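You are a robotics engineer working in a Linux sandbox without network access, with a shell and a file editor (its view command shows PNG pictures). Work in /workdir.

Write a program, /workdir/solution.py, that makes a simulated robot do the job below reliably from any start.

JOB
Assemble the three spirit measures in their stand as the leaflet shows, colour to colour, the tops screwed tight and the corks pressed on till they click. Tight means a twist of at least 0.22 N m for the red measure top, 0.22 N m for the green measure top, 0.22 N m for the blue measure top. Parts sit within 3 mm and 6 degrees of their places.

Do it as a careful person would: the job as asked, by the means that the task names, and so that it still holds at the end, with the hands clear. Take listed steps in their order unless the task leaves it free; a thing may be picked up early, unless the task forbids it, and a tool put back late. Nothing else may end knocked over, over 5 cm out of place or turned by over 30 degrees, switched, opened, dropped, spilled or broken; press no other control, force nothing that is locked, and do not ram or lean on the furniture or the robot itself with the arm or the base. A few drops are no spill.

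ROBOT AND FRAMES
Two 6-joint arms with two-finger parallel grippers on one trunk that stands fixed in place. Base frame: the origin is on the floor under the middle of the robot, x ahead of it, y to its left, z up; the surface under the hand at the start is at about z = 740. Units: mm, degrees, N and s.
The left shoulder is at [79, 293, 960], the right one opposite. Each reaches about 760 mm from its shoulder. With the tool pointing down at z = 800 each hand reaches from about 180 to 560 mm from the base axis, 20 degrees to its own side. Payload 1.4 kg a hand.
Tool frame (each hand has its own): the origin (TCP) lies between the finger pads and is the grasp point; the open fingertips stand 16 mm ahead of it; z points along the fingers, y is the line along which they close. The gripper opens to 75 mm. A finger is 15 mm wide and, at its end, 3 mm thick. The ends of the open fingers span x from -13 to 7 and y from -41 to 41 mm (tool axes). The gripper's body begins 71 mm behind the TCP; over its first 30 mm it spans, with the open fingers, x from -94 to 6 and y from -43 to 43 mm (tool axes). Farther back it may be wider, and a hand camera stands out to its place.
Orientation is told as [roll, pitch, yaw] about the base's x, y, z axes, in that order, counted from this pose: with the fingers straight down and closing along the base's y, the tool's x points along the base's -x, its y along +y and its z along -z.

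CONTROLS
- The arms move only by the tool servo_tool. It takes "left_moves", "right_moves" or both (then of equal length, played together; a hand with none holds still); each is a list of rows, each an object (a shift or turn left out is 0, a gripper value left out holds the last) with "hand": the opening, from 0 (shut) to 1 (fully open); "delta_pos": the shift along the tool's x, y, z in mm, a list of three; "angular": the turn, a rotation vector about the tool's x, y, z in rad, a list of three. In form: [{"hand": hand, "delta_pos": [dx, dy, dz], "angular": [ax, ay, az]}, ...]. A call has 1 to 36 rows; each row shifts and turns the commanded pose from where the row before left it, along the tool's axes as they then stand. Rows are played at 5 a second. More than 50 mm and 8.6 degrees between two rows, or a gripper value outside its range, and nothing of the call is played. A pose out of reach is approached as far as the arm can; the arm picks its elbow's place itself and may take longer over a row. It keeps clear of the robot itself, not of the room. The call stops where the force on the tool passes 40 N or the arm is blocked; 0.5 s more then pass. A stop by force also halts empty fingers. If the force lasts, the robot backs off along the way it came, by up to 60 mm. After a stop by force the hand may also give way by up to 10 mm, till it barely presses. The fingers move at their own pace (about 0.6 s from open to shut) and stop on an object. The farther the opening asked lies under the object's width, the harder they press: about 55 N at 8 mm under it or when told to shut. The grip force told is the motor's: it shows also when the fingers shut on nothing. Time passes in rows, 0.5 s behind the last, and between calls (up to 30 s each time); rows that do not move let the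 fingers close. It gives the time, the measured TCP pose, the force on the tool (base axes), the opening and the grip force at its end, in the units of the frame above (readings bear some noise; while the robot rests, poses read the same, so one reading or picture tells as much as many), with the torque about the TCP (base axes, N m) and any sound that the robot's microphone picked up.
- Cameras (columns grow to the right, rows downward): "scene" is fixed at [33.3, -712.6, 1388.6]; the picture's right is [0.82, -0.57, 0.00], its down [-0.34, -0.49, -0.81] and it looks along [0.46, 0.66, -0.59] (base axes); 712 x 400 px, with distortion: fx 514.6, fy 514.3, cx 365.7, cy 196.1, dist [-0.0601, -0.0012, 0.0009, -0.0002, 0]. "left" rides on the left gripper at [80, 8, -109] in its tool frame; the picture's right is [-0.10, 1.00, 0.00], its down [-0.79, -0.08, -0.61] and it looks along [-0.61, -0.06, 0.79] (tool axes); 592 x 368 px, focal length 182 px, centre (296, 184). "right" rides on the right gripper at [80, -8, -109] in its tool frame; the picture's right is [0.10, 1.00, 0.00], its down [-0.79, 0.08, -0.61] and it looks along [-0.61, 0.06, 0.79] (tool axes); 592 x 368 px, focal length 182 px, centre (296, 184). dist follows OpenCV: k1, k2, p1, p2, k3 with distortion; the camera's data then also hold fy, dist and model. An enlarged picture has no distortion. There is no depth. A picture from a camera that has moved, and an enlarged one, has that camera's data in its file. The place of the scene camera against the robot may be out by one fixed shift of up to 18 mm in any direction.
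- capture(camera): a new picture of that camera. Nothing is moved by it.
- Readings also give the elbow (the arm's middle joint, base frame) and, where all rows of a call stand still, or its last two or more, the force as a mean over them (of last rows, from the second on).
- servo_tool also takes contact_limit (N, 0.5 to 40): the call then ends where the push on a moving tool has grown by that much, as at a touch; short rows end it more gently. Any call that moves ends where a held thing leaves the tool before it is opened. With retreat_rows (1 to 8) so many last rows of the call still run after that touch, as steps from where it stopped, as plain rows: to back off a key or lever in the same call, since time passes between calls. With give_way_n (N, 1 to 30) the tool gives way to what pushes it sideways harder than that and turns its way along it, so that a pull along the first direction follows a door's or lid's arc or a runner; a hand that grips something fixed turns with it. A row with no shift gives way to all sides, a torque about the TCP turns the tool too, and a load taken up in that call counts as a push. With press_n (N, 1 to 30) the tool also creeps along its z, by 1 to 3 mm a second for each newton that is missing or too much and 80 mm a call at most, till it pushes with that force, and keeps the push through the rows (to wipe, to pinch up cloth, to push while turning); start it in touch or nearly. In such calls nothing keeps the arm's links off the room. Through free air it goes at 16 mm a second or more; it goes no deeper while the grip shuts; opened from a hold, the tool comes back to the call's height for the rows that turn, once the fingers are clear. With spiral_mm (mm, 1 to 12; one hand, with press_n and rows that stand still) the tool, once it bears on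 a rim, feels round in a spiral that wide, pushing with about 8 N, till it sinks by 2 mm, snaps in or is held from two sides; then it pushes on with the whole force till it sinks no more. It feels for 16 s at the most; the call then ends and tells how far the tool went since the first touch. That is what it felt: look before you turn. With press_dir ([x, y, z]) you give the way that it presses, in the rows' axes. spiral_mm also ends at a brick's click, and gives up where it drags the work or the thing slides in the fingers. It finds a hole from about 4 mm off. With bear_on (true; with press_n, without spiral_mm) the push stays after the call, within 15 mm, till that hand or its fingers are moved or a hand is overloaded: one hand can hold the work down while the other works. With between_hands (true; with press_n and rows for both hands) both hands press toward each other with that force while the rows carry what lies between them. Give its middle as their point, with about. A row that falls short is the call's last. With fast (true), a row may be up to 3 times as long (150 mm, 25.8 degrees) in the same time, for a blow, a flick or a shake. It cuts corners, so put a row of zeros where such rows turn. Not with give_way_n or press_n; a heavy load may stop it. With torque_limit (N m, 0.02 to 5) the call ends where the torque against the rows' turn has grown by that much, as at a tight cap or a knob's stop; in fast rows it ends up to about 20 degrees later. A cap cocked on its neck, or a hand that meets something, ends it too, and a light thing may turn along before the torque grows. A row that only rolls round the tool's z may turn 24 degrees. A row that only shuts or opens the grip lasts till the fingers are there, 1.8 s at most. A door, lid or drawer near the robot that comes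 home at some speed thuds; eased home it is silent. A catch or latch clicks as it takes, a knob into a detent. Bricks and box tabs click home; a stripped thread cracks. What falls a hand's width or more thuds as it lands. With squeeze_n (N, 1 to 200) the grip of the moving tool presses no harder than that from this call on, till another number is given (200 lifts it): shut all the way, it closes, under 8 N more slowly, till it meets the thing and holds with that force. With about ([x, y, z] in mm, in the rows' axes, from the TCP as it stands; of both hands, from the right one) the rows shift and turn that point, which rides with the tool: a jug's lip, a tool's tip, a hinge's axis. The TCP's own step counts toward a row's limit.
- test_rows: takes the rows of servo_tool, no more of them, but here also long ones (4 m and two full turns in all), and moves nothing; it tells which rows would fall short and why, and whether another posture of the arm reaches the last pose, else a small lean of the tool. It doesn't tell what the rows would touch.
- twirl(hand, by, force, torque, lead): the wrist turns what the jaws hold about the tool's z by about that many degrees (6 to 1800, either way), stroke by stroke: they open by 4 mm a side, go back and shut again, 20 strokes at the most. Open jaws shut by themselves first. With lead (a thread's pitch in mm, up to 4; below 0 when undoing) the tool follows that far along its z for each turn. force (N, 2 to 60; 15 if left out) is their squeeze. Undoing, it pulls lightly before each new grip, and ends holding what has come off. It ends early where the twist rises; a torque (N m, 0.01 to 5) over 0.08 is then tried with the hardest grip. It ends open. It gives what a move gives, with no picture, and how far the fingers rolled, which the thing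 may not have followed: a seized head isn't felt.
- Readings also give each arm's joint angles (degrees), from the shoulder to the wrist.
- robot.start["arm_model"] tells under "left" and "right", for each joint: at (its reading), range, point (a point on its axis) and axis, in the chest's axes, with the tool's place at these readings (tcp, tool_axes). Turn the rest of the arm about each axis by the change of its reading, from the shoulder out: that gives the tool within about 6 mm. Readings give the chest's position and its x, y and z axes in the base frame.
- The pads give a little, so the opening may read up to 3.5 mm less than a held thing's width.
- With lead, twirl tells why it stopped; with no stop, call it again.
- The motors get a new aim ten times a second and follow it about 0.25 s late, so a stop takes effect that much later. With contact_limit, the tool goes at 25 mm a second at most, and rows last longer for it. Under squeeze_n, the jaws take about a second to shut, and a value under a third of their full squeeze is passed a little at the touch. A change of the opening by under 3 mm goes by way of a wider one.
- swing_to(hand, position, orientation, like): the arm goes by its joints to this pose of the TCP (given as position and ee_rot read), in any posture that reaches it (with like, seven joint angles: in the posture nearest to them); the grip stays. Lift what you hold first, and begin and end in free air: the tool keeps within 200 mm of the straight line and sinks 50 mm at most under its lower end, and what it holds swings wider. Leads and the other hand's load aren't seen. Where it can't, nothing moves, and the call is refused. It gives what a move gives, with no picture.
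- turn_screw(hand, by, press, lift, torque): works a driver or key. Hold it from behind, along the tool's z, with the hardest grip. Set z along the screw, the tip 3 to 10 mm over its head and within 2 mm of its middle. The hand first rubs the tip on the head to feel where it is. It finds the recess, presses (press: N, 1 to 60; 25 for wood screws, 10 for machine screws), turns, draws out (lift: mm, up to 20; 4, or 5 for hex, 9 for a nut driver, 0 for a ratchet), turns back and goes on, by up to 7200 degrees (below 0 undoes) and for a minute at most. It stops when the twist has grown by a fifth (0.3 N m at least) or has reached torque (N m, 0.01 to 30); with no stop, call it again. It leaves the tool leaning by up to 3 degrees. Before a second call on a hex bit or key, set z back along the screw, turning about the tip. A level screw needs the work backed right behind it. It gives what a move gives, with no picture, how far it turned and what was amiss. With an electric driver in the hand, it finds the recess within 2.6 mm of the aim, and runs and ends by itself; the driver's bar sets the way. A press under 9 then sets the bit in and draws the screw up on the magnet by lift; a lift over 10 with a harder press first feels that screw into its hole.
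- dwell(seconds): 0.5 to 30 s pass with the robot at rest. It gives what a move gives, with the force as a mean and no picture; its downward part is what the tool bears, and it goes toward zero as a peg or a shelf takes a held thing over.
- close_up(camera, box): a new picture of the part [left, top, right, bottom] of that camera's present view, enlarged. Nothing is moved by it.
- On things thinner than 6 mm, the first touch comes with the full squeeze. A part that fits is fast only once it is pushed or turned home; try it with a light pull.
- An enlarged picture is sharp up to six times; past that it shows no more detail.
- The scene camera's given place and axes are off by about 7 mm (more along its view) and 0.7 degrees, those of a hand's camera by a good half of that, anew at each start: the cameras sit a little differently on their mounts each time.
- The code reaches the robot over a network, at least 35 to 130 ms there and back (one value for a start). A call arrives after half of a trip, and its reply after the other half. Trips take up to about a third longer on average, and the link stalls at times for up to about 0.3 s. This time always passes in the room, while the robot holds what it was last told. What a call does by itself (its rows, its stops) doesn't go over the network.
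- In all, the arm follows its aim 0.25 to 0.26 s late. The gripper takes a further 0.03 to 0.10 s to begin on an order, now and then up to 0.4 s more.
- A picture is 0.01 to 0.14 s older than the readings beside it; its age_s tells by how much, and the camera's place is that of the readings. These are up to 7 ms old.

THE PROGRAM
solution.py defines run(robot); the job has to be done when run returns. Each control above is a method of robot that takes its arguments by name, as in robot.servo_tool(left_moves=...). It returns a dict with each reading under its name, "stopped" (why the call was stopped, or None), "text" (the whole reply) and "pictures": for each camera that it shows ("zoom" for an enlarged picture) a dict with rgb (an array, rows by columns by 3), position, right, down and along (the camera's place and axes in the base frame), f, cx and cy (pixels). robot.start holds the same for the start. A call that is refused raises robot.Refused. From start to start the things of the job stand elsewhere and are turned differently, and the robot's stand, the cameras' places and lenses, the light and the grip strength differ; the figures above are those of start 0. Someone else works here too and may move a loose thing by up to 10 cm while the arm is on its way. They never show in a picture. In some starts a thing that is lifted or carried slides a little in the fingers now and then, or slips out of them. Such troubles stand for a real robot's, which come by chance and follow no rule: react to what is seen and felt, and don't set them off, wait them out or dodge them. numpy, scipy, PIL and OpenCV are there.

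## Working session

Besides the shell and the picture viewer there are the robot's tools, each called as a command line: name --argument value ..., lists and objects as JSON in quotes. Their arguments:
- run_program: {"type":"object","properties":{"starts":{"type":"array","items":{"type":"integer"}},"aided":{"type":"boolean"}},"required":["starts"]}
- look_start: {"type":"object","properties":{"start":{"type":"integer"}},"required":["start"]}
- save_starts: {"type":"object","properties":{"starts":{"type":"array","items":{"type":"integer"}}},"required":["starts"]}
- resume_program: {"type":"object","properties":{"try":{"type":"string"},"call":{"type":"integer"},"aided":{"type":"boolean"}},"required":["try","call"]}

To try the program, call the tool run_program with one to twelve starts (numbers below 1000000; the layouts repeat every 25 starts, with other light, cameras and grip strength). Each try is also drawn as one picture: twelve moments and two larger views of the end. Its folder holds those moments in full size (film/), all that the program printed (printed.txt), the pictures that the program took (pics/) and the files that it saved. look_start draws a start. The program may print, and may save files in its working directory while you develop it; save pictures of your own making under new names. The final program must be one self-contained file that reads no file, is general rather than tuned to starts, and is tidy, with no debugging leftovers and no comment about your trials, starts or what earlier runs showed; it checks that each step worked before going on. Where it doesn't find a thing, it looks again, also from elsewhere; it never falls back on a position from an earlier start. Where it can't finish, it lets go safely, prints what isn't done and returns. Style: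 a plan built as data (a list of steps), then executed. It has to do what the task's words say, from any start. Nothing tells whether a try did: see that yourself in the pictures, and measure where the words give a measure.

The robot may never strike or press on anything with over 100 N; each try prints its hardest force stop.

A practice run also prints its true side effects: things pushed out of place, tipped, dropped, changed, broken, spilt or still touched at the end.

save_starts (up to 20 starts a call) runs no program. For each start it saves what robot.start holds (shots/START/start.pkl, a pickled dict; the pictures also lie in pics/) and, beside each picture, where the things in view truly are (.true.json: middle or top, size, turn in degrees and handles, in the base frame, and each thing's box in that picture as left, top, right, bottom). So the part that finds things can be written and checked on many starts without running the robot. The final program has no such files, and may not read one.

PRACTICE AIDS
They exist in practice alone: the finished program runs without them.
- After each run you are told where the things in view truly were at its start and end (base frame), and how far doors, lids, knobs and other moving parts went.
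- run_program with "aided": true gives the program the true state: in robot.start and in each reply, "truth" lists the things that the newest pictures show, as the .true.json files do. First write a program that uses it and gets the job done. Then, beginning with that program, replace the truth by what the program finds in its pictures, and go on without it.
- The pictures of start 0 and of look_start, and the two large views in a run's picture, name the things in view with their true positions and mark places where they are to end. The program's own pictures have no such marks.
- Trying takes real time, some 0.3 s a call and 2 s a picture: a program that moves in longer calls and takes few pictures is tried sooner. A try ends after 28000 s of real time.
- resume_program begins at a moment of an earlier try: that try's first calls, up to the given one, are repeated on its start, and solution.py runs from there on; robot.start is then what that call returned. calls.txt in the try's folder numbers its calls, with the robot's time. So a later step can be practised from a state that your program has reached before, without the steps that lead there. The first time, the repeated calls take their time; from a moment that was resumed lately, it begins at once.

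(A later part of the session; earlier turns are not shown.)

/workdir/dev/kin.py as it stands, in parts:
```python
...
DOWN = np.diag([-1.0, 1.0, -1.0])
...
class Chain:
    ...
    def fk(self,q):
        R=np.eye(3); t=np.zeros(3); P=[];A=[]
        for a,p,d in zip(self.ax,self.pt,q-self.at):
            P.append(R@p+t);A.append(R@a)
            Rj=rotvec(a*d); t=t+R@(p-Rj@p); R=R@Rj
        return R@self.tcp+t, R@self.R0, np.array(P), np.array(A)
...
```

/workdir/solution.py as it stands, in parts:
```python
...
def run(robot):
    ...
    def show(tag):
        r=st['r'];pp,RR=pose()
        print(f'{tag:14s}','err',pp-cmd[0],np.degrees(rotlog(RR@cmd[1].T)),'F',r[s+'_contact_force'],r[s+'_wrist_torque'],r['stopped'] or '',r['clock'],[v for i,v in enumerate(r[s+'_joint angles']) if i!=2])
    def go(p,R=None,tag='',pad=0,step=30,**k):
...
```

```bash
cd /workdir; d=$(ls -d runs/* | tail -1); cat $d/printed.txt | sed 's/, / /g; s/  */ /g'
```

```text
big err [-4.5 0.6 12. ] [ 0.06 0.34 -1.39] F [0.6 0.6 1.3] [0.0 0.02 -0.04] 2.0 [19.1 20.3 93.3 31.7 90.1 0.5]
dwell err [ 1. 1.9 14.4] [ 0.25 -1.18 -0.62] F [-0.1 1.2 0.9] [0.03 0.06 -0.07] 3.1 [19.0 20.3 93.4 30.2 89.9 -0.4]
dwell err [ 1. 1.8 14.2] [ 0.25 -1.18 -0.62] F [1.2 0.4 1.4] [-0.04 0.05 -0.08] 4.2 [19.0 20.3 93.4 30.2 89.9 -0.4]
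dwell err [ 1. 1.4 13.6] [ 0.22 -1.09 -0.62] F [-0.3 1.2 1.4] [-0.01 0.06 -0.03] 6.7 [19.0 20.3 93.4 30.1 89.9 -0.4]
+1x err [ 0. 1.3 13.2] [ 0.22 -1.09 -0.62] F [-0.6 0.6 1.0] [0.02 0.05 -0.03] 7.5 [19.0 20.4 93.4 30.1 89.9 -0.4]
+1x err [-1.3 1.5 13. ] [ 0.18 -1. -0.62] F [-0.5 -0.5 0.2] [-0.04 0.05 -0.04] 8.3 [19.0 20.4 93.5 30.1 89.9 -0.4]
+1x err [-2.5 1.2 10.5] [ 0.08 -0.71 -0.62] F [-2.9 0.4 0.7] [-0.01 0.02 -0.04] 9.1 [18.9 20.7 93.5 30.1 89.9 -0.4]
+1x err [-3.4 1.2 8.2] [-0.02 -0.43 -0.62] F [-1.5 0.0 0.6] [-0.04 0.02 -0.06] 9.9 [18.9 21.0 93.5 30.1 89.9 -0.5]
+1x err [-4.2 1.1 6.5] [-0.09 -0.24 -0.62] F [-2.8 -0.1 0.0] [0.04 0.06 -0.04] 10.7 [18.9 21.3 93.4 30.1 89.8 -0.5]
+1x err [-5. -0.1 5.4] [-0.12 -0.15 -0.61] F [-3.1 -0.7 0.1] [0.0 0.04 -0.03] 11.6 [18.8 21.4 93.4 30.1 89.8 -0.6]
+1x err [-5.9 -0.1 3. ] [-0.26 0.23 -0.61] F [-3.1 -0.4 -0.9] [-0.05 0.0 -0.03] 12.3 [18.7 21.7 93.4 30.1 89.8 -0.6]
+1x err [-6.8 -0.2 2.9] [-0.26 0.23 -0.61] F [-3.1 -0.9 -0.9] [-0.03 0.05 0.0] 13.1 [18.7 21.8 93.4 30.1 89.8 -0.6]
dwell err [-6.7 -0.2 3. ] [-0.26 0.23 -0.61] F [-3.5 -1.7 -0.7] [0.03 0.02 -0.07] 14.2 [18.7 21.8 93.4 30.1 89.8 -0.6]
-1x err [-5.6 -0.2 3.1] [-0.22 0.13 -0.61] F [-3.6 -0.6 -0.6] [0.0 0.04 -0.04] 15.0 [18.7 21.8 93.3 30.1 89.8 -0.6]
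-1x err [-4.5 -0.3 3.2] [-0.22 0.13 -0.61] F [-2.8 -0.2 0.2] [-0.01 0.03 -0.04] 15.8 [18.7 21.8 93.3 30.1 89.8 -0.6]
-1x err [-3.5 -0.2 3.2] [-0.22 0.13 -0.61] F [-2.2 -0.7 -0.7] [-0.03 0.04 -0.01] 16.6 [18.7 21.8 93.3 30.1 89.8 -0.6]
-1x err [-2.5 -0.2 3.3] [-0.22 0.13 -0.61] F [-1.0 0.4 0.0] [-0.06 0.04 -0.08] 17.4 [18.7 21.8 93.3 30.1 89.8 -0.6]
-1x err [-1.5 -0.2 3.4] [-0.22 0.13 -0.61] F [1.0 -0.6 1.0] [-0.02 0.06 -0.06] 18.2 [18.7 21.8 93.3 30.1 89.8 -0.6]
-1x err [-0.5 -0.1 3.4] [-0.22 0.13 -0.61] F [1.3 0.5 0.3] [-0.03 0.06 -0.04] 19.0 [18.7 21.7 93.3 30.1 89.8 -0.6]
-1x err [ 0.7 -0.2 3.4] [-0.19 0.04 -0.61] F [2.1 0.5 0.6] [-0.02 -0.01 -0.04] 19.8 [18.7 21.7 93.4 30.0 89.8 -0.6]
-1x err [ 1.4 -0.5 2.7] [-0.22 0.13 -0.61] F [3.0 0.7 0.8] [-0.02 0.02 -0.05] 20.6 [18.7 21.7 93.5 29.9 89.8 -0.6]
dwell err [ 1.3 -0.5 2.5] [-0.22 0.13 -0.61] F [2.2 1.7 1.4] [-0.01 0.04 -0.06] 21.6 [18.7 21.7 93.5 29.9 89.8 -0.6]
+2y err [ 0.9 -1.5 2.4] [-0.22 0.13 -0.51] F [2.3 0.8 1.0] [0.0 0.06 -0.03] 22.4 [18.9 21.7 93.6 29.9 89.8 -0.6]
+2y err [ 0.5 -2.4 2.3] [-0.22 0.13 -0.41] F [0.9 0.6 0.8] [0.0 0.0 -0.01] 23.2 [19.0 21.7 93.6 29.9 89.8 -0.6]
+2y err [ 0.4 -4.1 2.2] [-0.22 0.13 -0.41] F [0.6 0.4 0.5] [-0.01 0.01 -0.01] 24.0 [19.0 21.7 93.6 29.9 89.8 -0.6]
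+2y err [-0.4 -3.4 2.1] [-0.22 0.13 -0.11] F [0.2 0.0 1.8] [-0.02 0.04 0.01] 24.8 [19.4 21.7 93.6 29.9 89.9 -0.5]
+2y err [-1. -4.1 2.1] [-0.22 0.13 0.09] F [-0.7 -0.6 0.3] [-0.06 0.01 0.01] 25.6 [19.6 21.7 93.6 29.9 89.9 -0.5]
+2y err [-1.8 -3.8 2.2] [-0.22 0.13 0.39] F [-0.6 -0.9 0.0] [-0.01 0.02 0.04] 26.4 [19.9 21.8 93.6 29.9 89.9 -0.5]
-2y err [-1.8 -2. 2.2] [-0.22 0.13 0.39] F [-0.9 -0.4 0.8] [-0.01 0.01 0.03] 27.2 [19.8 21.8 93.6 29.9 89.9 -0.5]
-2y err [-1.4 -1. 2.2] [-0.22 0.13 0.19] F [-1.0 -1.1 1.1] [0.0 -0.02 0.05] 28.0 [19.7 21.8 93.6 29.9 89.9 -0.5]
-2y err [-1.1 0. 2.1] [-0.22 0.13 0.09] F [0.5 0.0 0.4] [-0.01 0.06 -0.01] 28.8 [19.6 21.7 93.6 29.9 89.8 -0.5]
-2y err [-1. 1.7 2.1] [-0.22 0.13 0.09] F [0.2 0.8 0.7] [-0.06 0.03 0.0] 29.6 [19.5 21.7 93.6 29.9 89.8 -0.6]
-2y err [-0.5 1.9 2.2] [-0.22 0.13 -0.11] F [2.2 0.7 0.6] [-0.01 0.05 -0.05] 30.4 [19.3 21.7 93.6 29.9 89.8 -0.6]
-2y err [0.5 1.9 2. ] [-0.22 0.13 -0.31] F [1.4 0.9 0.7] [-0.04 0.02 -0.06] 31.1 [19.0 21.7 93.6 29.9 89.8 -0.6]
+2z err [0.5 1.7 0. ] [-0.22 0.13 -0.31] F [1.2 0.9 1.5] [0.0 0.03 -0.04] 31.9 [19.0 21.7 93.6 29.9 89.8 -0.6]
+2z err [ 0.5 1.6 -1.9] [-0.22 0.13 -0.41] F [0.3 1.2 -0.4] [-0.01 0.01 -0.03] 32.7 [19.0 21.7 93.6 29.9 89.8 -0.6]
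+2z err [ 0.5 1.6 -3.9] [-0.22 0.13 -0.41] F [0.5 0.3 -0.2] [0.01 0.0 -0.04] 33.5 [19.0 21.7 93.6 29.9 89.8 -0.6]
+2z err [ 0.4 1.5 -5.7] [-0.22 0.13 -0.41] F [0.9 0.2 -1.4] [0.03 -0.07 -0.06] 34.3 [19.0 21.7 93.6 29.9 89.8 -0.6]
+2z err [-0.8 1.4 -7.9] [-0.32 0.41 -0.41] F [-0.1 0.5 -1.2] [0.04 -0.04 -0.01] 35.1 [19.0 21.7 93.6 30.2 89.8 -0.6]
+2z err [ -2.2 0.5 -10.6] [-0.46 0.79 -0.41] F [-1.0 0.1 -1.1] [0.01 -0.01 -0.05] 35.9 [19.0 21.7 93.6 30.6 89.8 -0.6]
-2z err [-2.3 0.4 -8.7] [-0.46 0.79 -0.41] F [-0.3 0.2 -1.2] [-0.01 -0.02 -0.01] 36.7 [18.9 21.7 93.6 30.7 89.8 -0.6]
-2z err [-2.3 0.4 -6.6] [-0.46 0.79 -0.41] F [0.1 0.8 0.4] [0.03 0.04 -0.02] 37.5 [18.9 21.7 93.6 30.7 89.8 -0.6]
-2z err [-2.2 0.4 -4.7] [-0.46 0.79 -0.41] F [1.1 0.7 0.1] [-0.02 0.01 -0.07] 38.3 [18.9 21.7 93.6 30.6 89.8 -0.6]
-2z err [-2.2 0.4 -2.7] [-0.46 0.79 -0.41] F [1.0 1.1 0.0] [-0.05 0.05 -0.04] 39.1 [18.9 21.7 93.6 30.6 89.8 -0.6]
-2z err [-1.3 0.8 -0.2] [-0.39 0.6 -0.41] F [1.4 1.4 0.5] [0.01 0.02 -0.02] 39.9 [18.9 21.7 93.6 30.4 89.7 -0.6]
-2z err [-0.1 0.9 2.2] [-0.26 0.23 -0.41] F [1.8 0.7 0.5] [-0.04 0.02 -0.04] 40.6 [18.9 21.7 93.6 30.0 89.7 -0.6]
-100x err [ 0.9 -0.3 -2.6] [-0.34 1.15 0.76] F [2.8 -0.7 1.6] [-0.02 0.04 0.03] 42.8 [24.2 2.9 117.5 25.8 91.8 2.9]
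dwell err [ 0.8 -0.3 -2.7] [-0.34 1.15 0.76] F [2.5 0.1 0.4] [0.0 0.02 0.04] 43.9 [24.2 2.9 117.5 25.8 91.8 2.9]
+100x err [-2.2 -0.7 2.8] [ 0.12 -0.81 -0.72] F [-3.5 -0.8 -2.0] [-0.02 -0.04 -0.02] 46.1 [18.8 20.3 95.9 28.0 89.9 -0.4]
dwell err [-2.1 -0.7 2.9] [ 0.12 -0.81 -0.72] F [-4.0 -0.3 -0.3] [0.01 -0.01 -0.04] 47.2 [18.8 20.3 95.9 28.0 89.9 -0.4]
-100x err [ 0.4 -0.3 -2.3] [-0.34 1.15 0.76] F [2.9 0.8 0.1] [-0.03 0.05 0.06] 49.4 [24.2 2.9 117.4 26.0 91.8 2.9]
dwell err [ 0.3 -0.3 -2.4] [-0.34 1.15 0.76] F [3.5 1.2 0.8] [-0.01 0.04 0.11] 50.5 [24.2 2.9 117.5 26.0 91.8 2.9]
+100x err [-2.6 0.1 2.7] [ 0.12 -0.81 -0.72] F [-4.6 -1.1 -1.5] [0.02 -0.07 -0.07] 52.7 [18.9 20.3 95.9 28.0 89.9 -0.4]
dwell err [-2.4 0.1 2.8] [ 0.12 -0.81 -0.72] F [-3.8 -0.6 -1.5] [0.0 -0.05 -0.04] 53.7 [18.9 20.3 95.9 28.0 89.9 -0.4]
-100x err [-0.8 0.8 -3.7] [-0.37 1.46 1.11] F [2.3 -0.4 1.1] [-0.03 0.0 0.04] 55.1 [24.4 3.0 117.5 26.0 91.7 2.8]
+100x err [-0.9 0.4 4. ] [ 0.35 -1.47 -1.02] F [-3.2 -1.0 -1.5] [0.04 -0.03 -0.07] 56.5 [19.0 20.0 96.3 27.3 90.2 -0.1]
-100x err [ 0. 0.2 -3.9] [-0.37 1.46 1.11] F [2.8 0.6 1.1] [-0.02 0.03 0.07] 57.9 [24.2 3.1 117.4 26.0 91.6 2.7]
+100x err [0.4 0.9 4.3] [ 0.31 -1.59 -1.08] F [-3.2 -0.3 -1.3] [0.02 -0.06 -0.07] 59.3 [19.0 20.2 95.9 27.3 90.2 -0.1]
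dwell err [-2.2 0.2 3.4] [ 0.12 -0.81 -0.72] F [-3.6 0.0 -0.8] [0.01 -0.07 -0.01] 60.4 [18.9 20.3 95.8 28.1 89.9 -0.4]
dwell err [-2.1 0.2 3.5] [ 0.12 -0.81 -0.72] F [-3.4 -0.6 -1.4] [0.0 -0.06 -0.05] 61.5 [18.9 20.3 95.8 28.1 89.9 -0.4]
-50z err [ 1.3 1.5 13. ] [ 0.15 -0.9 -0.72] F [-0.4 -0.2 2.1] [-0.02 0.05 -0.06] 64.1 [19.0 23.4 100.9 19.7 89.9 -0.4]
dwell err [ 2.2 1.7 13.4] [ 0.25 -1.18 -0.72] F [0.1 0.0 2.1] [-0.01 0.07 -0.06] 65.2 [19.0 23.5 101.0 19.4 89.9 -0.4]
+50z err [ -2.6 -0.3 -18.9] [-0.76 1.64 -0.71] F [-0.3 1.6 -1.6] [0.0 -0.07 -0.04] 67.7 [18.9 23.3 95.7 27.9 89.9 -0.4]
dwell err [ -3.5 -0.6 -19.2] [-0.86 1.92 -0.71] F [-0.4 0.7 -1.8] [0.01 -0.05 -0.06] 68.8 [18.9 23.3 95.7 28.2 89.9 -0.4]
-50z err [ 1.5 1.3 13. ] [ 0.18 -1. -0.72] F [-0.1 0.9 2.0] [-0.02 0.0 -0.07] 71.4 [18.9 23.4 101.0 19.6 89.9 -0.4]
dwell err [ 2.3 1.4 13.1] [ 0.29 -1.28 -0.72] F [-0.2 0.8 2.4] [-0.02 0.06 -0.05] 72.5 [18.9 23.4 101.0 19.3 89.9 -0.4]
+50z err [ -3.7 -0.9 -20.4] [-0.86 1.92 -0.71] F [-0.2 0.0 -1.6] [0.0 -0.02 -0.04] 75.1 [18.8 23.3 96.0 27.8 89.9 -0.4]
dwell err [ -4.2 -1.1 -19.9] [-0.9 2.02 -0.71] F [0.1 1.1 -2.5] [0.02 -0.05 -0.04] 76.2 [18.8 23.3 95.8 28.1 89.9 -0.4]
```

```bash
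cd /workdir; cat > k2.py <<'EOF'
import sys; sys.path.insert(0,'dev')
from kin import *
import pickle
np.set_printoptions(precision=2,suppress=True,linewidth=150)
for side in ('right','left'):
    out=[]
    for s in range(20):
        d=pickle.load(open(f'shots/{s}/start.pkl','rb'))
        C=Chain(d['arm_model'][side],np.array([0,0,960.]))
        p,R,P,A=C.fk(np.radians([0,0,90,90,90,0.])); out.append(np.r_[p,P.ravel(),A.ravel()*100,R.ravel()*100])
    out=np.array(out); print(out.mean(0).reshape(-1,3).T); print(out.std(0).max())
d=pickle.load(open(f'shots/0/start.pkl','rb'))
for s in range(8):
    d=pickle.load(open(f'shots/{s}/start.pkl','rb'))
    for side in ('left','right'):
        c=d['pictures'][side]; R=Rot.from_euler('xyz',d[side+'_ee_rot'],degrees=True).as_matrix()@DOWN
        print(s,side,R.T@(c['position']-d[side+'_position']),(R.T@c['right']).round(3).tolist(),(R.T@c['along']).round(3).tolist(),c['f'],c['cx'],c['cy'],c['rgb'].shape,c.get('dist'))
    c=d['pictures']['scene'];print(c['f'],c['rgb'].shape,c['dist'])
EOF
python3 k2.py
```

```text
[[ 281.     60.     80.     80.    324.99  364.5   325.      0.      0.      0.      0.   -100.      0.   -100.     -0.     -0.  ]
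 [-300.   -300.   -299.97 -299.97 -299.97 -300.   -299.99    0.    100.    100.    100.     -0.      0.     -0.    100.      0.  ]
 [1043.69  919.1   960.   1224.   1284.01 1210.01 1174.71  100.      0.     -0.     -0.     -0.   -100.      0.      0.   -100.  ]]
0.04030263982437298
[[ 281.     60.     80.     80.    325.    364.51  325.02    0.      0.      0.      0.    100.      0.   -100.     -0.      0.  ]
 [ 299.99  300.    299.97  299.97  299.97  300.    299.99    0.    100.    100.    100.     -0.     -0.     -0.    100.      0.  ]
 [1043.69  919.1   960.   1224.   1283.99 1210.   1174.68 -100.      0.     -0.      0.      0.    100.     -0.      0.   -100.  ]]
0.04202515996838921
0 left [  80.16    7.97 -109.53] [-0.096, 0.995, 0.001] [-0.609, -0.059, 0.791] 181.5 296.0 184.0 (368, 592, 3) None
0 right [  80.11   -8.29 -109.63] [0.097, 0.995, 0.0] [-0.609, 0.059, 0.791] 181.5 296.0 184.0 (368, 592, 3) None
514.6 (400, 712, 3) [-0.06 -0.    0.   -0.    0.  ]
1 left [  80.1     7.57 -109.22] [-0.098, 0.995, 0.002] [-0.609, -0.061, 0.791] 181.5 296.0 184.0 (368, 592, 3) None
1 right [  79.67   -7.23 -110.07] [0.098, 0.995, 0.001] [-0.608, 0.059, 0.792] 181.5 296.0 184.0 (368, 592, 3) None
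436.9 (400, 712, 3) [-0.06 -0.    0.   -0.    0.  ]
2 left [  79.93    8.14 -109.61] [-0.097, 0.995, 0.002] [-0.607, -0.061, 0.792] 181.5 296.0 184.0 (368, 592, 3) None
2 right [  80.94   -7.99 -110.02] [0.098, 0.995, 0.001] [-0.607, 0.059, 0.792] 181.5 296.0 184.0 (368, 592, 3) None
514.6 (400, 712, 3) [-0.06 -0.    0.   -0.    0.  ]
3 left [  80.12    7.45 -109.4 ] [-0.096, 0.995, -0.001] [-0.607, -0.058, 0.792] 181.5 296.0 184.0 (368, 592, 3) None
3 right [  79.21   -7.96 -110.12] [0.097, 0.995, -0.001] [-0.608, 0.06, 0.792] 181.5 296.0 184.0 (368, 592, 3) None
514.6 (400, 712, 3) [-0.06 -0.    0.   -0.    0.  ]
4 left [  79.94    7.9  -109.57] [-0.098, 0.995, -0.0] [-0.61, -0.06, 0.79] 181.5 296.0 184.0 (368, 592, 3) None
4 right [  80.58   -7.48 -110.21] [0.097, 0.995, -0.0] [-0.609, 0.059, 0.791] 181.5 296.0 184.0 (368, 592, 3) None
514.6 (400, 712, 3) [-0.06 -0.    0.   -0.    0.  ]
5 left [  79.94    8.24 -109.69] [-0.098, 0.995, 0.001] [-0.609, -0.061, 0.79] 181.5 296.0 184.0 (368, 592, 3) None
5 right [  81.23   -7.73 -110.06] [0.097, 0.995, 0.001] [-0.61, 0.059, 0.79] 181.5 296.0 184.0 (368, 592, 3) None
376.9 (400, 712, 3) [-0.06 -0.    0.   -0.    0.  ]
6 left [  80.07    8.07 -109.69] [-0.099, 0.995, 0.001] [-0.609, -0.061, 0.791] 181.5 296.0 184.0 (368, 592, 3) None
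6 right [  79.7    -7.98 -109.91] [0.096, 0.995, 0.001] [-0.61, 0.058, 0.79] 181.5 296.0 184.0 (368, 592, 3) None
425.9 (400, 712, 3) [-0.06 -0.    0.   -0.    0.  ]
7 left [  80.22    7.77 -109.51] [-0.099, 0.995, 0.001] [-0.608, -0.061, 0.791] 181.5 296.0 184.0 (368, 592, 3) None
7 right [  79.98   -7.02 -109.92] [0.096, 0.995, 0.001] [-0.608, 0.058, 0.792] 181.5 296.0 184.0 (368, 592, 3) None
514.6 (400, 712, 3) [-0.06 -0.    0.   -0.    0.  ]
```

```bash
cd /workdir; cat > dev/a_kin.py <<'EOF'
import numpy as np
import cv2
from scipy import ndimage
from scipy.optimize import least_squares

# ---------------------------------------------------------------- geometry and kinematics
UP = np.array([0.0, 0.0, 1.0])
DOWN = np.diag([-1.0, 1.0, -1.0])          # tool axes with the fingers straight down
SIGN = {'left': -1.0, 'right': 1.0}
UPPER, FORE, FORE_UP, WRIST, TOOL_Z, TOOL_X, HUB = 264.0, 245.0, 60.0, 74.0, 166.3, 44.0, 20.0
Q_MIN = np.radians([-145.0, -85.0, -85.0, -175.0, -85.0, -115.0])
Q_MAX = np.radians([145.0, 115.0, 83.0, -5.0, 85.0, 115.0])


def unit(v):
    return v / np.linalg.norm(v, axis=-1, keepdims=True)


def rotvec(v):
    return cv2.Rodrigues(np.asarray(v, float))[0]


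def rotlog(R):
    w = 0.5 * np.array([R[2, 1] - R[1, 2], R[0, 2] - R[2, 0], R[1, 0] - R[0, 1]])
    s, c = np.linalg.norm(w), 0.5 * (np.trace(R) - 1)
    if s < 1e-7:
        return w if c > 0 else cv2.Rodrigues(R)[0].ravel()
    return w / s * np.arctan2(s, c)


def rot(axis, a):
    """Turn(s) about a base axis; a may be an array."""
    a = np.asarray(a, float)
    R = np.zeros(a.shape + (3, 3))
    i, j = (axis + 1) % 3, (axis + 2) % 3
    R[..., axis, axis] = 1
    R[..., i, i] = R[..., j, j] = np.cos(a)
    R[..., j, i] = np.sin(a)
    R[..., i, j] = -np.sin(a)
    return R


def tool_rot(heading, lean, roll=0.0):
    """Tool axes (columns) for fingers that lean from straight down toward a heading (degrees)."""
    return rot(2, np.radians(heading)) @ rot(1, -np.radians(lean)) @ DOWN @ rot(2, np.radians(roll))


def shoulder(side):
    return np.array([60.0, -300.0 * SIGN[side], 960.0])


def chain(side, q):
    """Joint frames for joint angles q: points, axes, TCP and tool axes."""
    R1 = rot(2, q[0])
    R2, R3, R4 = R1 @ rot(1, q[1]), R1 @ rot(1, q[1] + q[2]), R1 @ rot(1, q[1] + q[2] + q[3])
    R5 = R4 @ rot(0, -q[4])
    R = R5 @ rot(2, -q[5]) @ DOWN
    p1 = shoulder(side)
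    p2 = p1 + HUB * R1[:, 0]
    p3 = p2 + UPPER * R2[:, 2]
    p4 = p3 + FORE * R3[:, 0] + FORE_UP * R3[:, 2]
    p5 = p4 - WRIST * R4[:, 2]
    tcp = p5 + TOOL_Z * R[:, 2] + TOOL_X * R[:, 0]
    y = R1[:, 1]
    return np.array([p1, p2, p3, p4, p5, p5]), np.array([UP, y, y, y, -R4[:, 0], R[:, 2]]), tcp, R


def fk(side, q):
    return chain(side, q)[2:]


def jacobian(side, q, at=None):
    points, axes, tcp, _ = chain(side, q)
    return np.vstack([np.cross(axes, (tcp if at is None else at) - points).T, axes.T])


def ik(side, p, R):
    """Joint angles for tool poses (arrays allowed) and the slack left before the arm is straight or at a limit."""
    z = R[..., 2]
    w = p - TOOL_Z * z - TOOL_X * R[..., 0] - shoulder(side)
    q1 = np.arctan2(w[..., 1], w[..., 0])
    c, s = np.cos(q1), np.sin(q1)
    out, across = z[..., 0] * c + z[..., 1] * s, -z[..., 0] * s + z[..., 1] * c
    pitch = np.arctan2(-out, -z[..., 2])
    q5 = -np.arcsin(np.clip(across, -1, 1))
    M = np.swapaxes(rot(2, q1) @ rot(1, pitch) @ rot(0, -q5), -1, -2) @ R @ DOWN
    q6 = -np.arctan2(M[..., 1, 0], M[..., 0, 0])
    r = np.hypot(w[..., 0], w[..., 1]) - HUB + WRIST * np.sin(pitch)
    h = w[..., 2] + WRIST * np.cos(pitch)
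    d, fore = np.hypot(r, h), np.hypot(FORE, FORE_UP)
    bend = np.arccos(np.clip((d * d - UPPER ** 2 - fore ** 2) / (2 * UPPER * fore), -1, 1))
    q2 = np.arctan2(r, h) - np.arctan2(fore * np.sin(bend), UPPER + fore * np.cos(bend))
    q3 = bend - np.arctan2(FORE, FORE_UP)
    q = np.stack([q1, q2, q3, pitch - q2 - q3, q5, q6], -1)
    margin = np.degrees(np.minimum(q - Q_MIN, Q_MAX - q).min(-1))
    return q, np.minimum(UPPER + fore - d, 2 * margin)


def read_joints(side, reply):
    """Joint angles from a reply, refined by the more finely told elbow and tool places."""
    a = np.radians(reply[side + '_joint angles'])
    s = SIGN[side]
    told = np.array([s * a[0], a[1], a[3] - np.pi / 2, a[4] - np.pi / 2, s * (a[5] - np.pi / 2), s * a[6]])
    points, axes, tcp, _ = chain(side, told)
    J_elbow = np.cross(axes, points[2] - points).T * [1, 1, 0, 0, 0, 0]
    A = np.vstack([np.eye(6) / np.radians(0.04), jacobian(side, told)[:3] / 0.12, J_elbow / 0.12])
    b = np.r_[np.zeros(6), (reply[side + '_position'] - tcp) / 0.12, (reply[side + '_elbow'] - points[2]) / 0.12]
    return told + np.linalg.lstsq(A, b, rcond=None)[0]
EOF
cat > e3.py <<'EOF'
import pickle
np.set_printoptions(precision=2,suppress=True,linewidth=170)
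def run(robot):
    S=('left','right'); log=[]
    r=robot.start
    cmd={s:read_joints(s,r) for s in S}
    def rows(s,qs):
        out=[];p,R=fk(s,cmd[s])
        for q in qs:
            p1,R1=fk(s,q); out.append({'delta_pos':(R.T@(p1-p)).tolist(),'angular':rotlog(R.T@R1).tolist()}); p,R=p1,R1
        cmd[s]=qs[-1]; return out
    def go(tag,tg,n=1,pad=0):
        r=robot.servo_tool(**{s+'_moves':rows(s,[cmd[s]+(tg[s]-cmd[s])*min(1,(i+1)/n) for i in range(n+pad)]) for s in S})
        r.pop('pictures'); log.append((tag,dict(cmd),r)); return r
    def dw(t):
        r=robot.dwell(seconds=t); r.pop('pictures',0); log.append(('dwell',dict(cmd),r))
    for k,(P,lean) in enumerate((([540,120,930],35),([350,250,900],20))):
        home={s:ik(s,np.array(P)*[1,-SIGN[s],1],tool_rot(15*SIGN[s]*(1-k),lean))[0] for s in S}
        go('big',home,10,3); dw(3)
        step=np.radians([0.08,0.15,0.15,0.15,0.15,0.15])*[1,1,-1,1,1,1]
        for sg,n in ((1,18),(-1,36),(1,36)):
            for i in range(n): go('step',{s:cmd[s]+sg*step for s in S},1,1)
            dw(3)
        for sg in (-1,1,-1,1):
            go('ramp',{s:home[s]+sg*step*22 for s in S},8,3); dw(2)
    pickle.dump(log,open('log.pkl','wb'))
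EOF
cat dev/a_kin.py e3.py > solution.py; python3 - <<'EOF'
import sys,pickle; sys.path.insert(0,'/workdir/dev')
from a_kin import *
for s in range(4):
    d=pickle.load(open(f'/workdir/shots/{s}/start.pkl','rb'))
    for side in SIGN:
        q=read_joints(side,d); p,R=fk(side,q); print(p-d[side+'_position'],np.degrees(ik(side,p,R)[0]-q).round(4), np.degrees(q).round(2))
EOF
```

```text
[-0.05411188 -0.06429436 -0.000523  ] [-0. -0.  0. -0. -0. -0.] [-20.53  19.63  -3.81 -16.31  -0.63 -19.89]
[-0.0032055   0.01517266  0.02804311] [-0. -0. -0.  0.  0. -0.] [ 20.44  19.49  -3.29 -16.3   -0.69  19.8 ]
[ 0.06257219 -0.06824847 -0.00400454] [ 0.  0. -0.  0.  0.  0.] [-40.72  10.7   -6.37  -4.46  -0.5  -40.19]
[-0.03122714  0.05019194  0.05766953] [-0.  0. -0.  0. -0. -0.] [ 14.07  18.4   -1.69 -16.91   0.12  13.7 ]
[-0.01431648 -0.05722701  0.05633914] [ 0.  0. -0.  0.  0. -0.] [-30.59  14.51   3.13 -17.9    0.08 -29.8 ]
[-0.10826941 -0.0309179   0.0160221 ] [ 0. -0.  0. -0.  0.  0.] [ 29.35  12.46   5.85 -18.45  -0.69  28.4 ]
[ 0.00175175 -0.03169551  0.09342075] [-0.  0. -0.  0.  0.  0.] [ 24.1    6.39   5.83 -11.31  -0.91  23.3 ]
[-0.07483772  0.01668994  0.11937836] [ 0. -0. -0.  0.  0.  0.] [-42.47   3.07   2.62  -6.14   0.48 -41.7 ]
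```

run_program --starts '[0,1]'

```text
start 0: the program ran to its end; ended at 258 s after 206 calls; force stops 0; side effects: none; picture: runs/005_start0/film.png
truly, at the start (base frame, mm): red measure body middle [551.0, 147.0, 781.0], turned 62.0 degrees; valve spool middle [398.0, -37.0, 750.0], turned -161.0 degrees; short sight glass middle [299.0, 213.0, 758.0], turned 167.0 degrees; green measure body middle [444.0, 307.0, 788.0], turned 127.0 degrees; valve spool middle [434.0, 190.0, 750.0], turned 124.0 degrees; medium sight glass middle [321.0, -67.0, 764.0], turned -39.0 degrees; blue measure body middle [592.0, 253.0, 797.0], turned -84.0 degrees; valve spool middle [634.0, 13.0, 750.0], turned -103.0 degrees; tall sight glass middle [621.0, -103.0, 774.0], turned 26.0 degrees; red measure top middle [507.0, -350.0, 757.0], turned 80.0 degrees; red collared cork middle [673.0, -212.0, 754.0], turned 45.0 degrees; green measure top middle [583.0, -461.0, 757.0], turned 41.0 degrees; green collared cork middle [622.0, -297.0, 754.0], turned 148.0 degrees; blue measure top middle [396.0, -251.0, 757.0], turned -26.0 degrees; blue collared cork middle [274.0, -191.0, 754.0], turned -133.0 degrees
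truly, at the end (base frame, mm): red measure body middle [551.0, 147.0, 781.0], turned 62.0 degrees; valve spool middle [398.0, -37.0, 750.0], turned -161.0 degrees; short sight glass middle [299.0, 213.0, 758.0], turned 167.0 degrees; green measure body middle [444.0, 307.0, 788.0], turned 127.0 degrees; valve spool middle [434.0, 190.0, 750.0], turned 124.0 degrees; medium sight glass middle [321.0, -67.0, 764.0], turned -39.0 degrees; blue measure body middle [592.0, 253.0, 797.0], turned -84.0 degrees; valve spool middle [634.0, 13.0, 750.0], turned -103.0 degrees; tall sight glass middle [621.0, -103.0, 774.0], turned 26.0 degrees; red measure top middle [507.0, -350.0, 757.0], turned 80.0 degrees; red collared cork middle [673.0, -212.0, 754.0], turned 45.0 degrees; green measure top middle [583.0, -461.0, 757.0], turned 41.0 degrees; green collared cork middle [622.0, -297.0, 754.0], turned 148.0 degrees; blue measure top middle [396.0, -251.0, 757.0], turned -26.0 degrees; blue collared cork middle [274.0, -191.0, 754.0], turned -133.0 degrees

start 1: the program ran to its end; ended at 252 s after 206 calls; force stops 0; side effects: none; picture: runs/005_start1/film.png
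truly, at the start (base frame, mm): red measure body middle [436.0, 82.0, 781.0], turned 105.0 degrees; valve spool middle [433.0, -92.0, 750.0], turned -118.0 degrees; short sight glass middle [606.0, 101.0, 758.0], turned -113.0 degrees; green measure body middle [415.0, 277.0, 788.0], turned -13.0 degrees; valve spool middle [614.0, 18.0, 750.0], turned 90.0 degrees; medium sight glass middle [370.0, -225.0, 764.0], turned -32.0 degrees; blue measure body middle [341.0, 75.0, 797.0], turned -98.0 degrees; valve spool middle [643.0, -363.0, 750.0], turned -39.0 degrees; tall sight glass middle [773.0, 243.0, 774.0], turned 36.0 degrees; red measure top middle [398.0, -315.0, 757.0], turned -105.0 degrees; red collared cork middle [645.0, -435.0, 754.0], turned 134.0 degrees; green measure top middle [478.0, -285.0, 757.0], turned 8.0 degrees; green collared cork middle [423.0, -397.0, 754.0], turned 167.0 degrees; blue measure top middle [556.0, -354.0, 757.0], turned -158.0 degrees; blue collared cork middle [636.0, -133.0, 754.0], turned -61.0 degrees
truly, at the end (base frame, mm): red measure body middle [436.0, 82.0, 781.0], turned 105.0 degrees; valve spool middle [433.0, -92.0, 750.0], turned -118.0 degrees; short sight glass middle [606.0, 101.0, 758.0], turned -113.0 degrees; green measure body middle [415.0, 277.0, 788.0], turned -13.0 degrees; valve spool middle [614.0, 18.0, 750.0], turned 90.0 degrees; medium sight glass middle [370.0, -225.0, 764.0], turned -32.0 degrees; blue measure body middle [341.0, 75.0, 797.0], turned -98.0 degrees; valve spool middle [643.0, -363.0, 750.0], turned -39.0 degrees; tall sight glass middle [773.0, 243.0, 774.0], turned 36.0 degrees; red measure top middle [398.0, -315.0, 757.0], turned -105.0 degrees; red collared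 cork middle [645.0, -435.0, 754.0], turned 134.0 degrees; green measure top middle [478.0, -285.0, 757.0], turned 8.0 degrees; green collared cork middle [423.0, -397.0, 754.0], turned 167.0 degrees; blue measure top middle [556.0, -354.0, 757.0], turned -158.0 degrees; blue collared cork middle [636.0, -133.0, 754.0], turned -61.0 degrees
```

```bash
cd /workdir; ls runs; ls $(ls -d runs/* | tail -1); python3 -c "import matplotlib; print(matplotlib.__version__)"
```

```text
002_start0
003_start0
004_start0
005_start0
005_start1
calls.txt
film
film.png
log.pkl
pics
printed.txt
solution.pyTraceback (most recent call last):
  File "<string>", line 1, in <module>
    import matplotlib; print(matplotlib.__version__)
    ^^^^^^^^^^^^^^^^^
ModuleNotFoundError: No module named 'matplotlib'
```

```bash
cd /workdir; cat > dev/plot.py <<'EOF'
import numpy as np, cv2
COL=[(200,0,0),(0,140,0),(0,0,220),(0,150,200),(180,0,180),(120,120,0),(0,0,0)]
def panel(series,title='',W=300,H=220,dots=True):
    im=np.full((H,W,3),255,np.uint8)
    xs=np.concatenate([np.asarray(s[0],float) for s in series]); ys=np.concatenate([np.asarray(s[1],float) for s in series])
    x0,x1,y0,y1=np.nanmin(xs),np.nanmax(xs),np.nanmin(ys),np.nanmax(ys)
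    f=lambda x,y:(int(36+(x-x0)/(x1-x0+1e-9)*(W-42)),int(H-14-(y-y0)/(y1-y0+1e-9)*(H-32)))
    if y0<0<y1: cv2.line(im,f(x0,0),f(x1,0),(200,200,200))
    for k,s in enumerate(series):
        P=[f(x,y) for x,y in zip(s[0],s[1]) if np.isfinite(x+y)]
        if len(s)<3: cv2.polylines(im,[np.array(P)],False,COL[k%7],1,cv2.LINE_AA)
        if dots:
            for p in P: cv2.circle(im,p,1,COL[k%7],-1)
    for t,p in ((title,(40,11)),(f'{y1:.3g}',(0,22)),(f'{y0:.3g}',(0,H-14)),(f'{x0:.3g}',(36,H-2)),(f'{x1:.3g}',(W-36,H-2))): cv2.putText(im,t,p,0,0.36,(0,0,0),1,cv2.LINE_AA)
    return im
def grid(ps,cols,fn):
    while len(ps)%cols: ps.append(ps[0]*0+255)
    cv2.imwrite(fn,np.vstack([np.hstack(ps[i:i+cols]) for i in range(0,len(ps),cols)]))
EOF
cat > an3.py <<'EOF'
import sys,pickle; sys.path.insert(0,'/workdir/dev')
from a_kin import *
from plot import *
np.set_printoptions(precision=2,suppress=True,linewidth=170)
ps=[]
for run in ('005_start0','005_start1'):
    log=pickle.load(open(f'runs/{run}/log.pkl','rb'))
    for s in SIGN:
        C=np.degrees([l[1][s] for l in log]); Q=np.array([read_joints(s,l[2]) for l in log])
        T=np.array([jacobian(s,q).T@np.r_[np.array(l[2][s+'_contact_force'])/1000,l[2][s+'_wrist_torque']] for q,l in zip(Q,log)])
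        Q=np.degrees(Q); n=len(log)//2
        for j in range(6):
            ps.append(panel([(np.arange(n),(C-Q)[k*n:(k+1)*n,j]) for k in range(2)],f'{run} {s} j{j+1} cmd-q'))
        print(run,s,'K Nm/rad',[ (np.round(-np.polyfit(np.radians(C-Q)[:,j],T[:,j],1),2)).tolist() for j in range(6)])
grid(ps,6,'pics/m.png')
EOF
python3 an3.py
```

```text
005_start0 left K Nm/rad [[21.51, -0.01], [-14.61, -0.14], [58.41, -0.2], [-43.53, -0.29], [-4.14, -0.0], [2.89, 0.0]]
005_start0 right K Nm/rad [[24.93, -0.0], [-15.17, -0.18], [56.19, -0.02], [-41.91, -0.09], [-4.05, 0.01], [5.32, -0.0]]
005_start1 left K Nm/rad [[17.27, 0.02], [-16.3, -0.14], [58.62, -0.25], [-42.98, -0.27], [-2.35, -0.01], [2.52, 0.0]]
005_start1 right K Nm/rad [[28.65, 0.04], [-15.47, -0.15], [57.5, 0.13], [-38.06, -0.06], [-6.21, -0.0], [5.48, 0.0]]
```

View /workdir/pics/m.png

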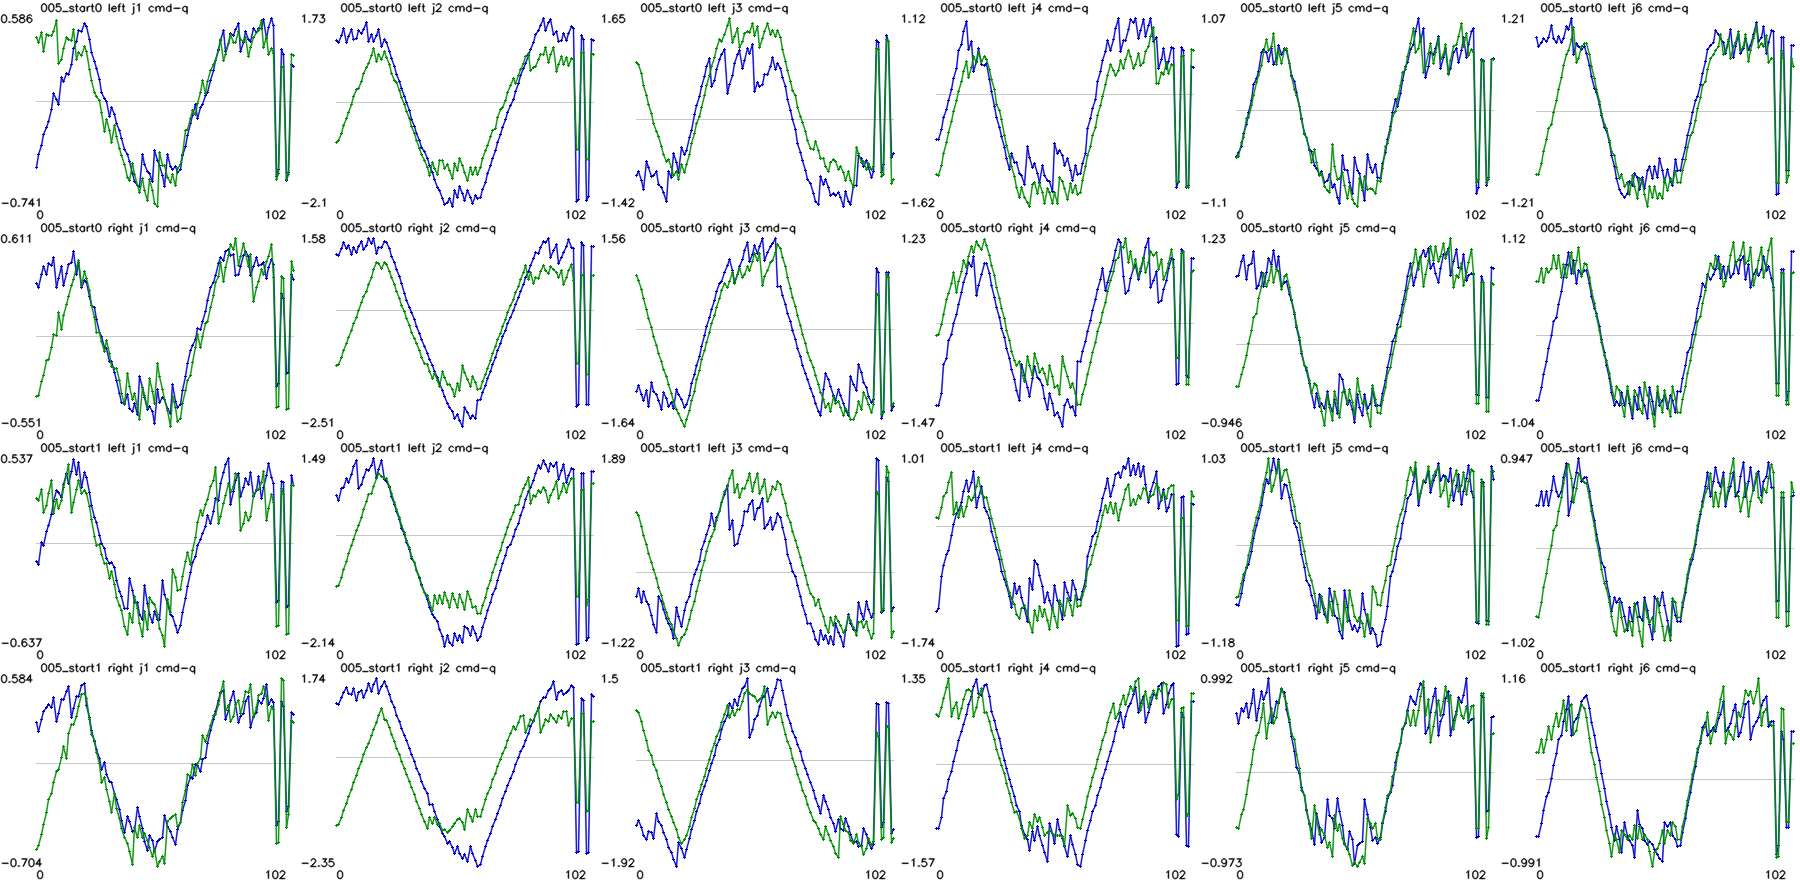

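```bash
cd /workdir; cat > an3.py <<'EOF'
import sys,pickle; sys.path.insert(0,'/workdir/dev')
from a_kin import *
from plot import *
np.set_printoptions(precision=2,suppress=True,linewidth=170)
ps=[]
log=pickle.load(open(f'runs/005_start0/log.pkl','rb'))
for s in SIGN:
    C=np.degrees([l[1][s] for l in log]); Q=np.degrees([read_joints(s,l[2]) for l in log]); n=len(log)//2
    for j in (0,1,2,3): ps.append(panel([(np.arange(95),Q[:95,j])],f'{s} j{j+1}',W=450,H=350))
grid(ps,4,'pics/m.png')
X=[];Y=[]
for run in ('005_start0','005_start1'):
    log=pickle.load(open(f'runs/{run}/log.pkl','rb'))
    for s in SIGN:
        C=np.array([l[1][s] for l in log]); Q=np.array([read_joints(s,l[2]) for l in log])
        T=np.array([jacobian(s,q).T@np.r_[np.array(l[2][s+'_contact_force'])/1000,l[2][s+'_wrist_torque']] for q,l in zip(Q,log)])
        X.append(C-Q);Y.append(T)
X=np.vstack(X);Y=np.vstack(Y)
A=np.linalg.lstsq(np.c_[X,np.ones(len(X))],Y,rcond=None)[0]; print(A.T); print((np.c_[X,np.ones(len(X))]@A-Y).std(0))
print(set(k for l in log for k in l[2]))
EOF
python3 an3.py
```

```text
[[-26.45  -1.67   0.48  -2.41   6.28   1.79  -0.03]
 [ -1.78   4.94  -9.03  -4.14   7.87   5.26   0.09]
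 [ -0.94  28.9  -18.23 -10.18  12.77  11.1    0.16]
 [ -5.25  27.66  -8.08  -5.58   6.67   4.88   0.12]
 [ 13.65  -0.53  -1.37   0.14  -5.32   1.14   0.  ]
 [ -4.31   0.01   1.09  -0.33   1.36  -1.48  -0.  ]]
[0.22 0.24 0.32 0.21 0.09 0.04]
{'right_joint angles', 'left_elbow', 'left_contact_force', 'left_position', 'right_contact_force', 'text', 'clock', 'left_grasp_force', 'stopped', 'right_grasp_force', 'right_elbow', "left joints allow a turn about the tool's z of", 'left_joint angles', 'right_mean force', 'left_wrist_torque', "right joints allow a turn about the tool's z of", 'chest axes', 'right_finger_gap', 'right_wrist_torque', 'right_ee_rot', 'chest position', 'left_finger_gap', 'left_ee_rot', 'left_mean force', 'right_position'}
```

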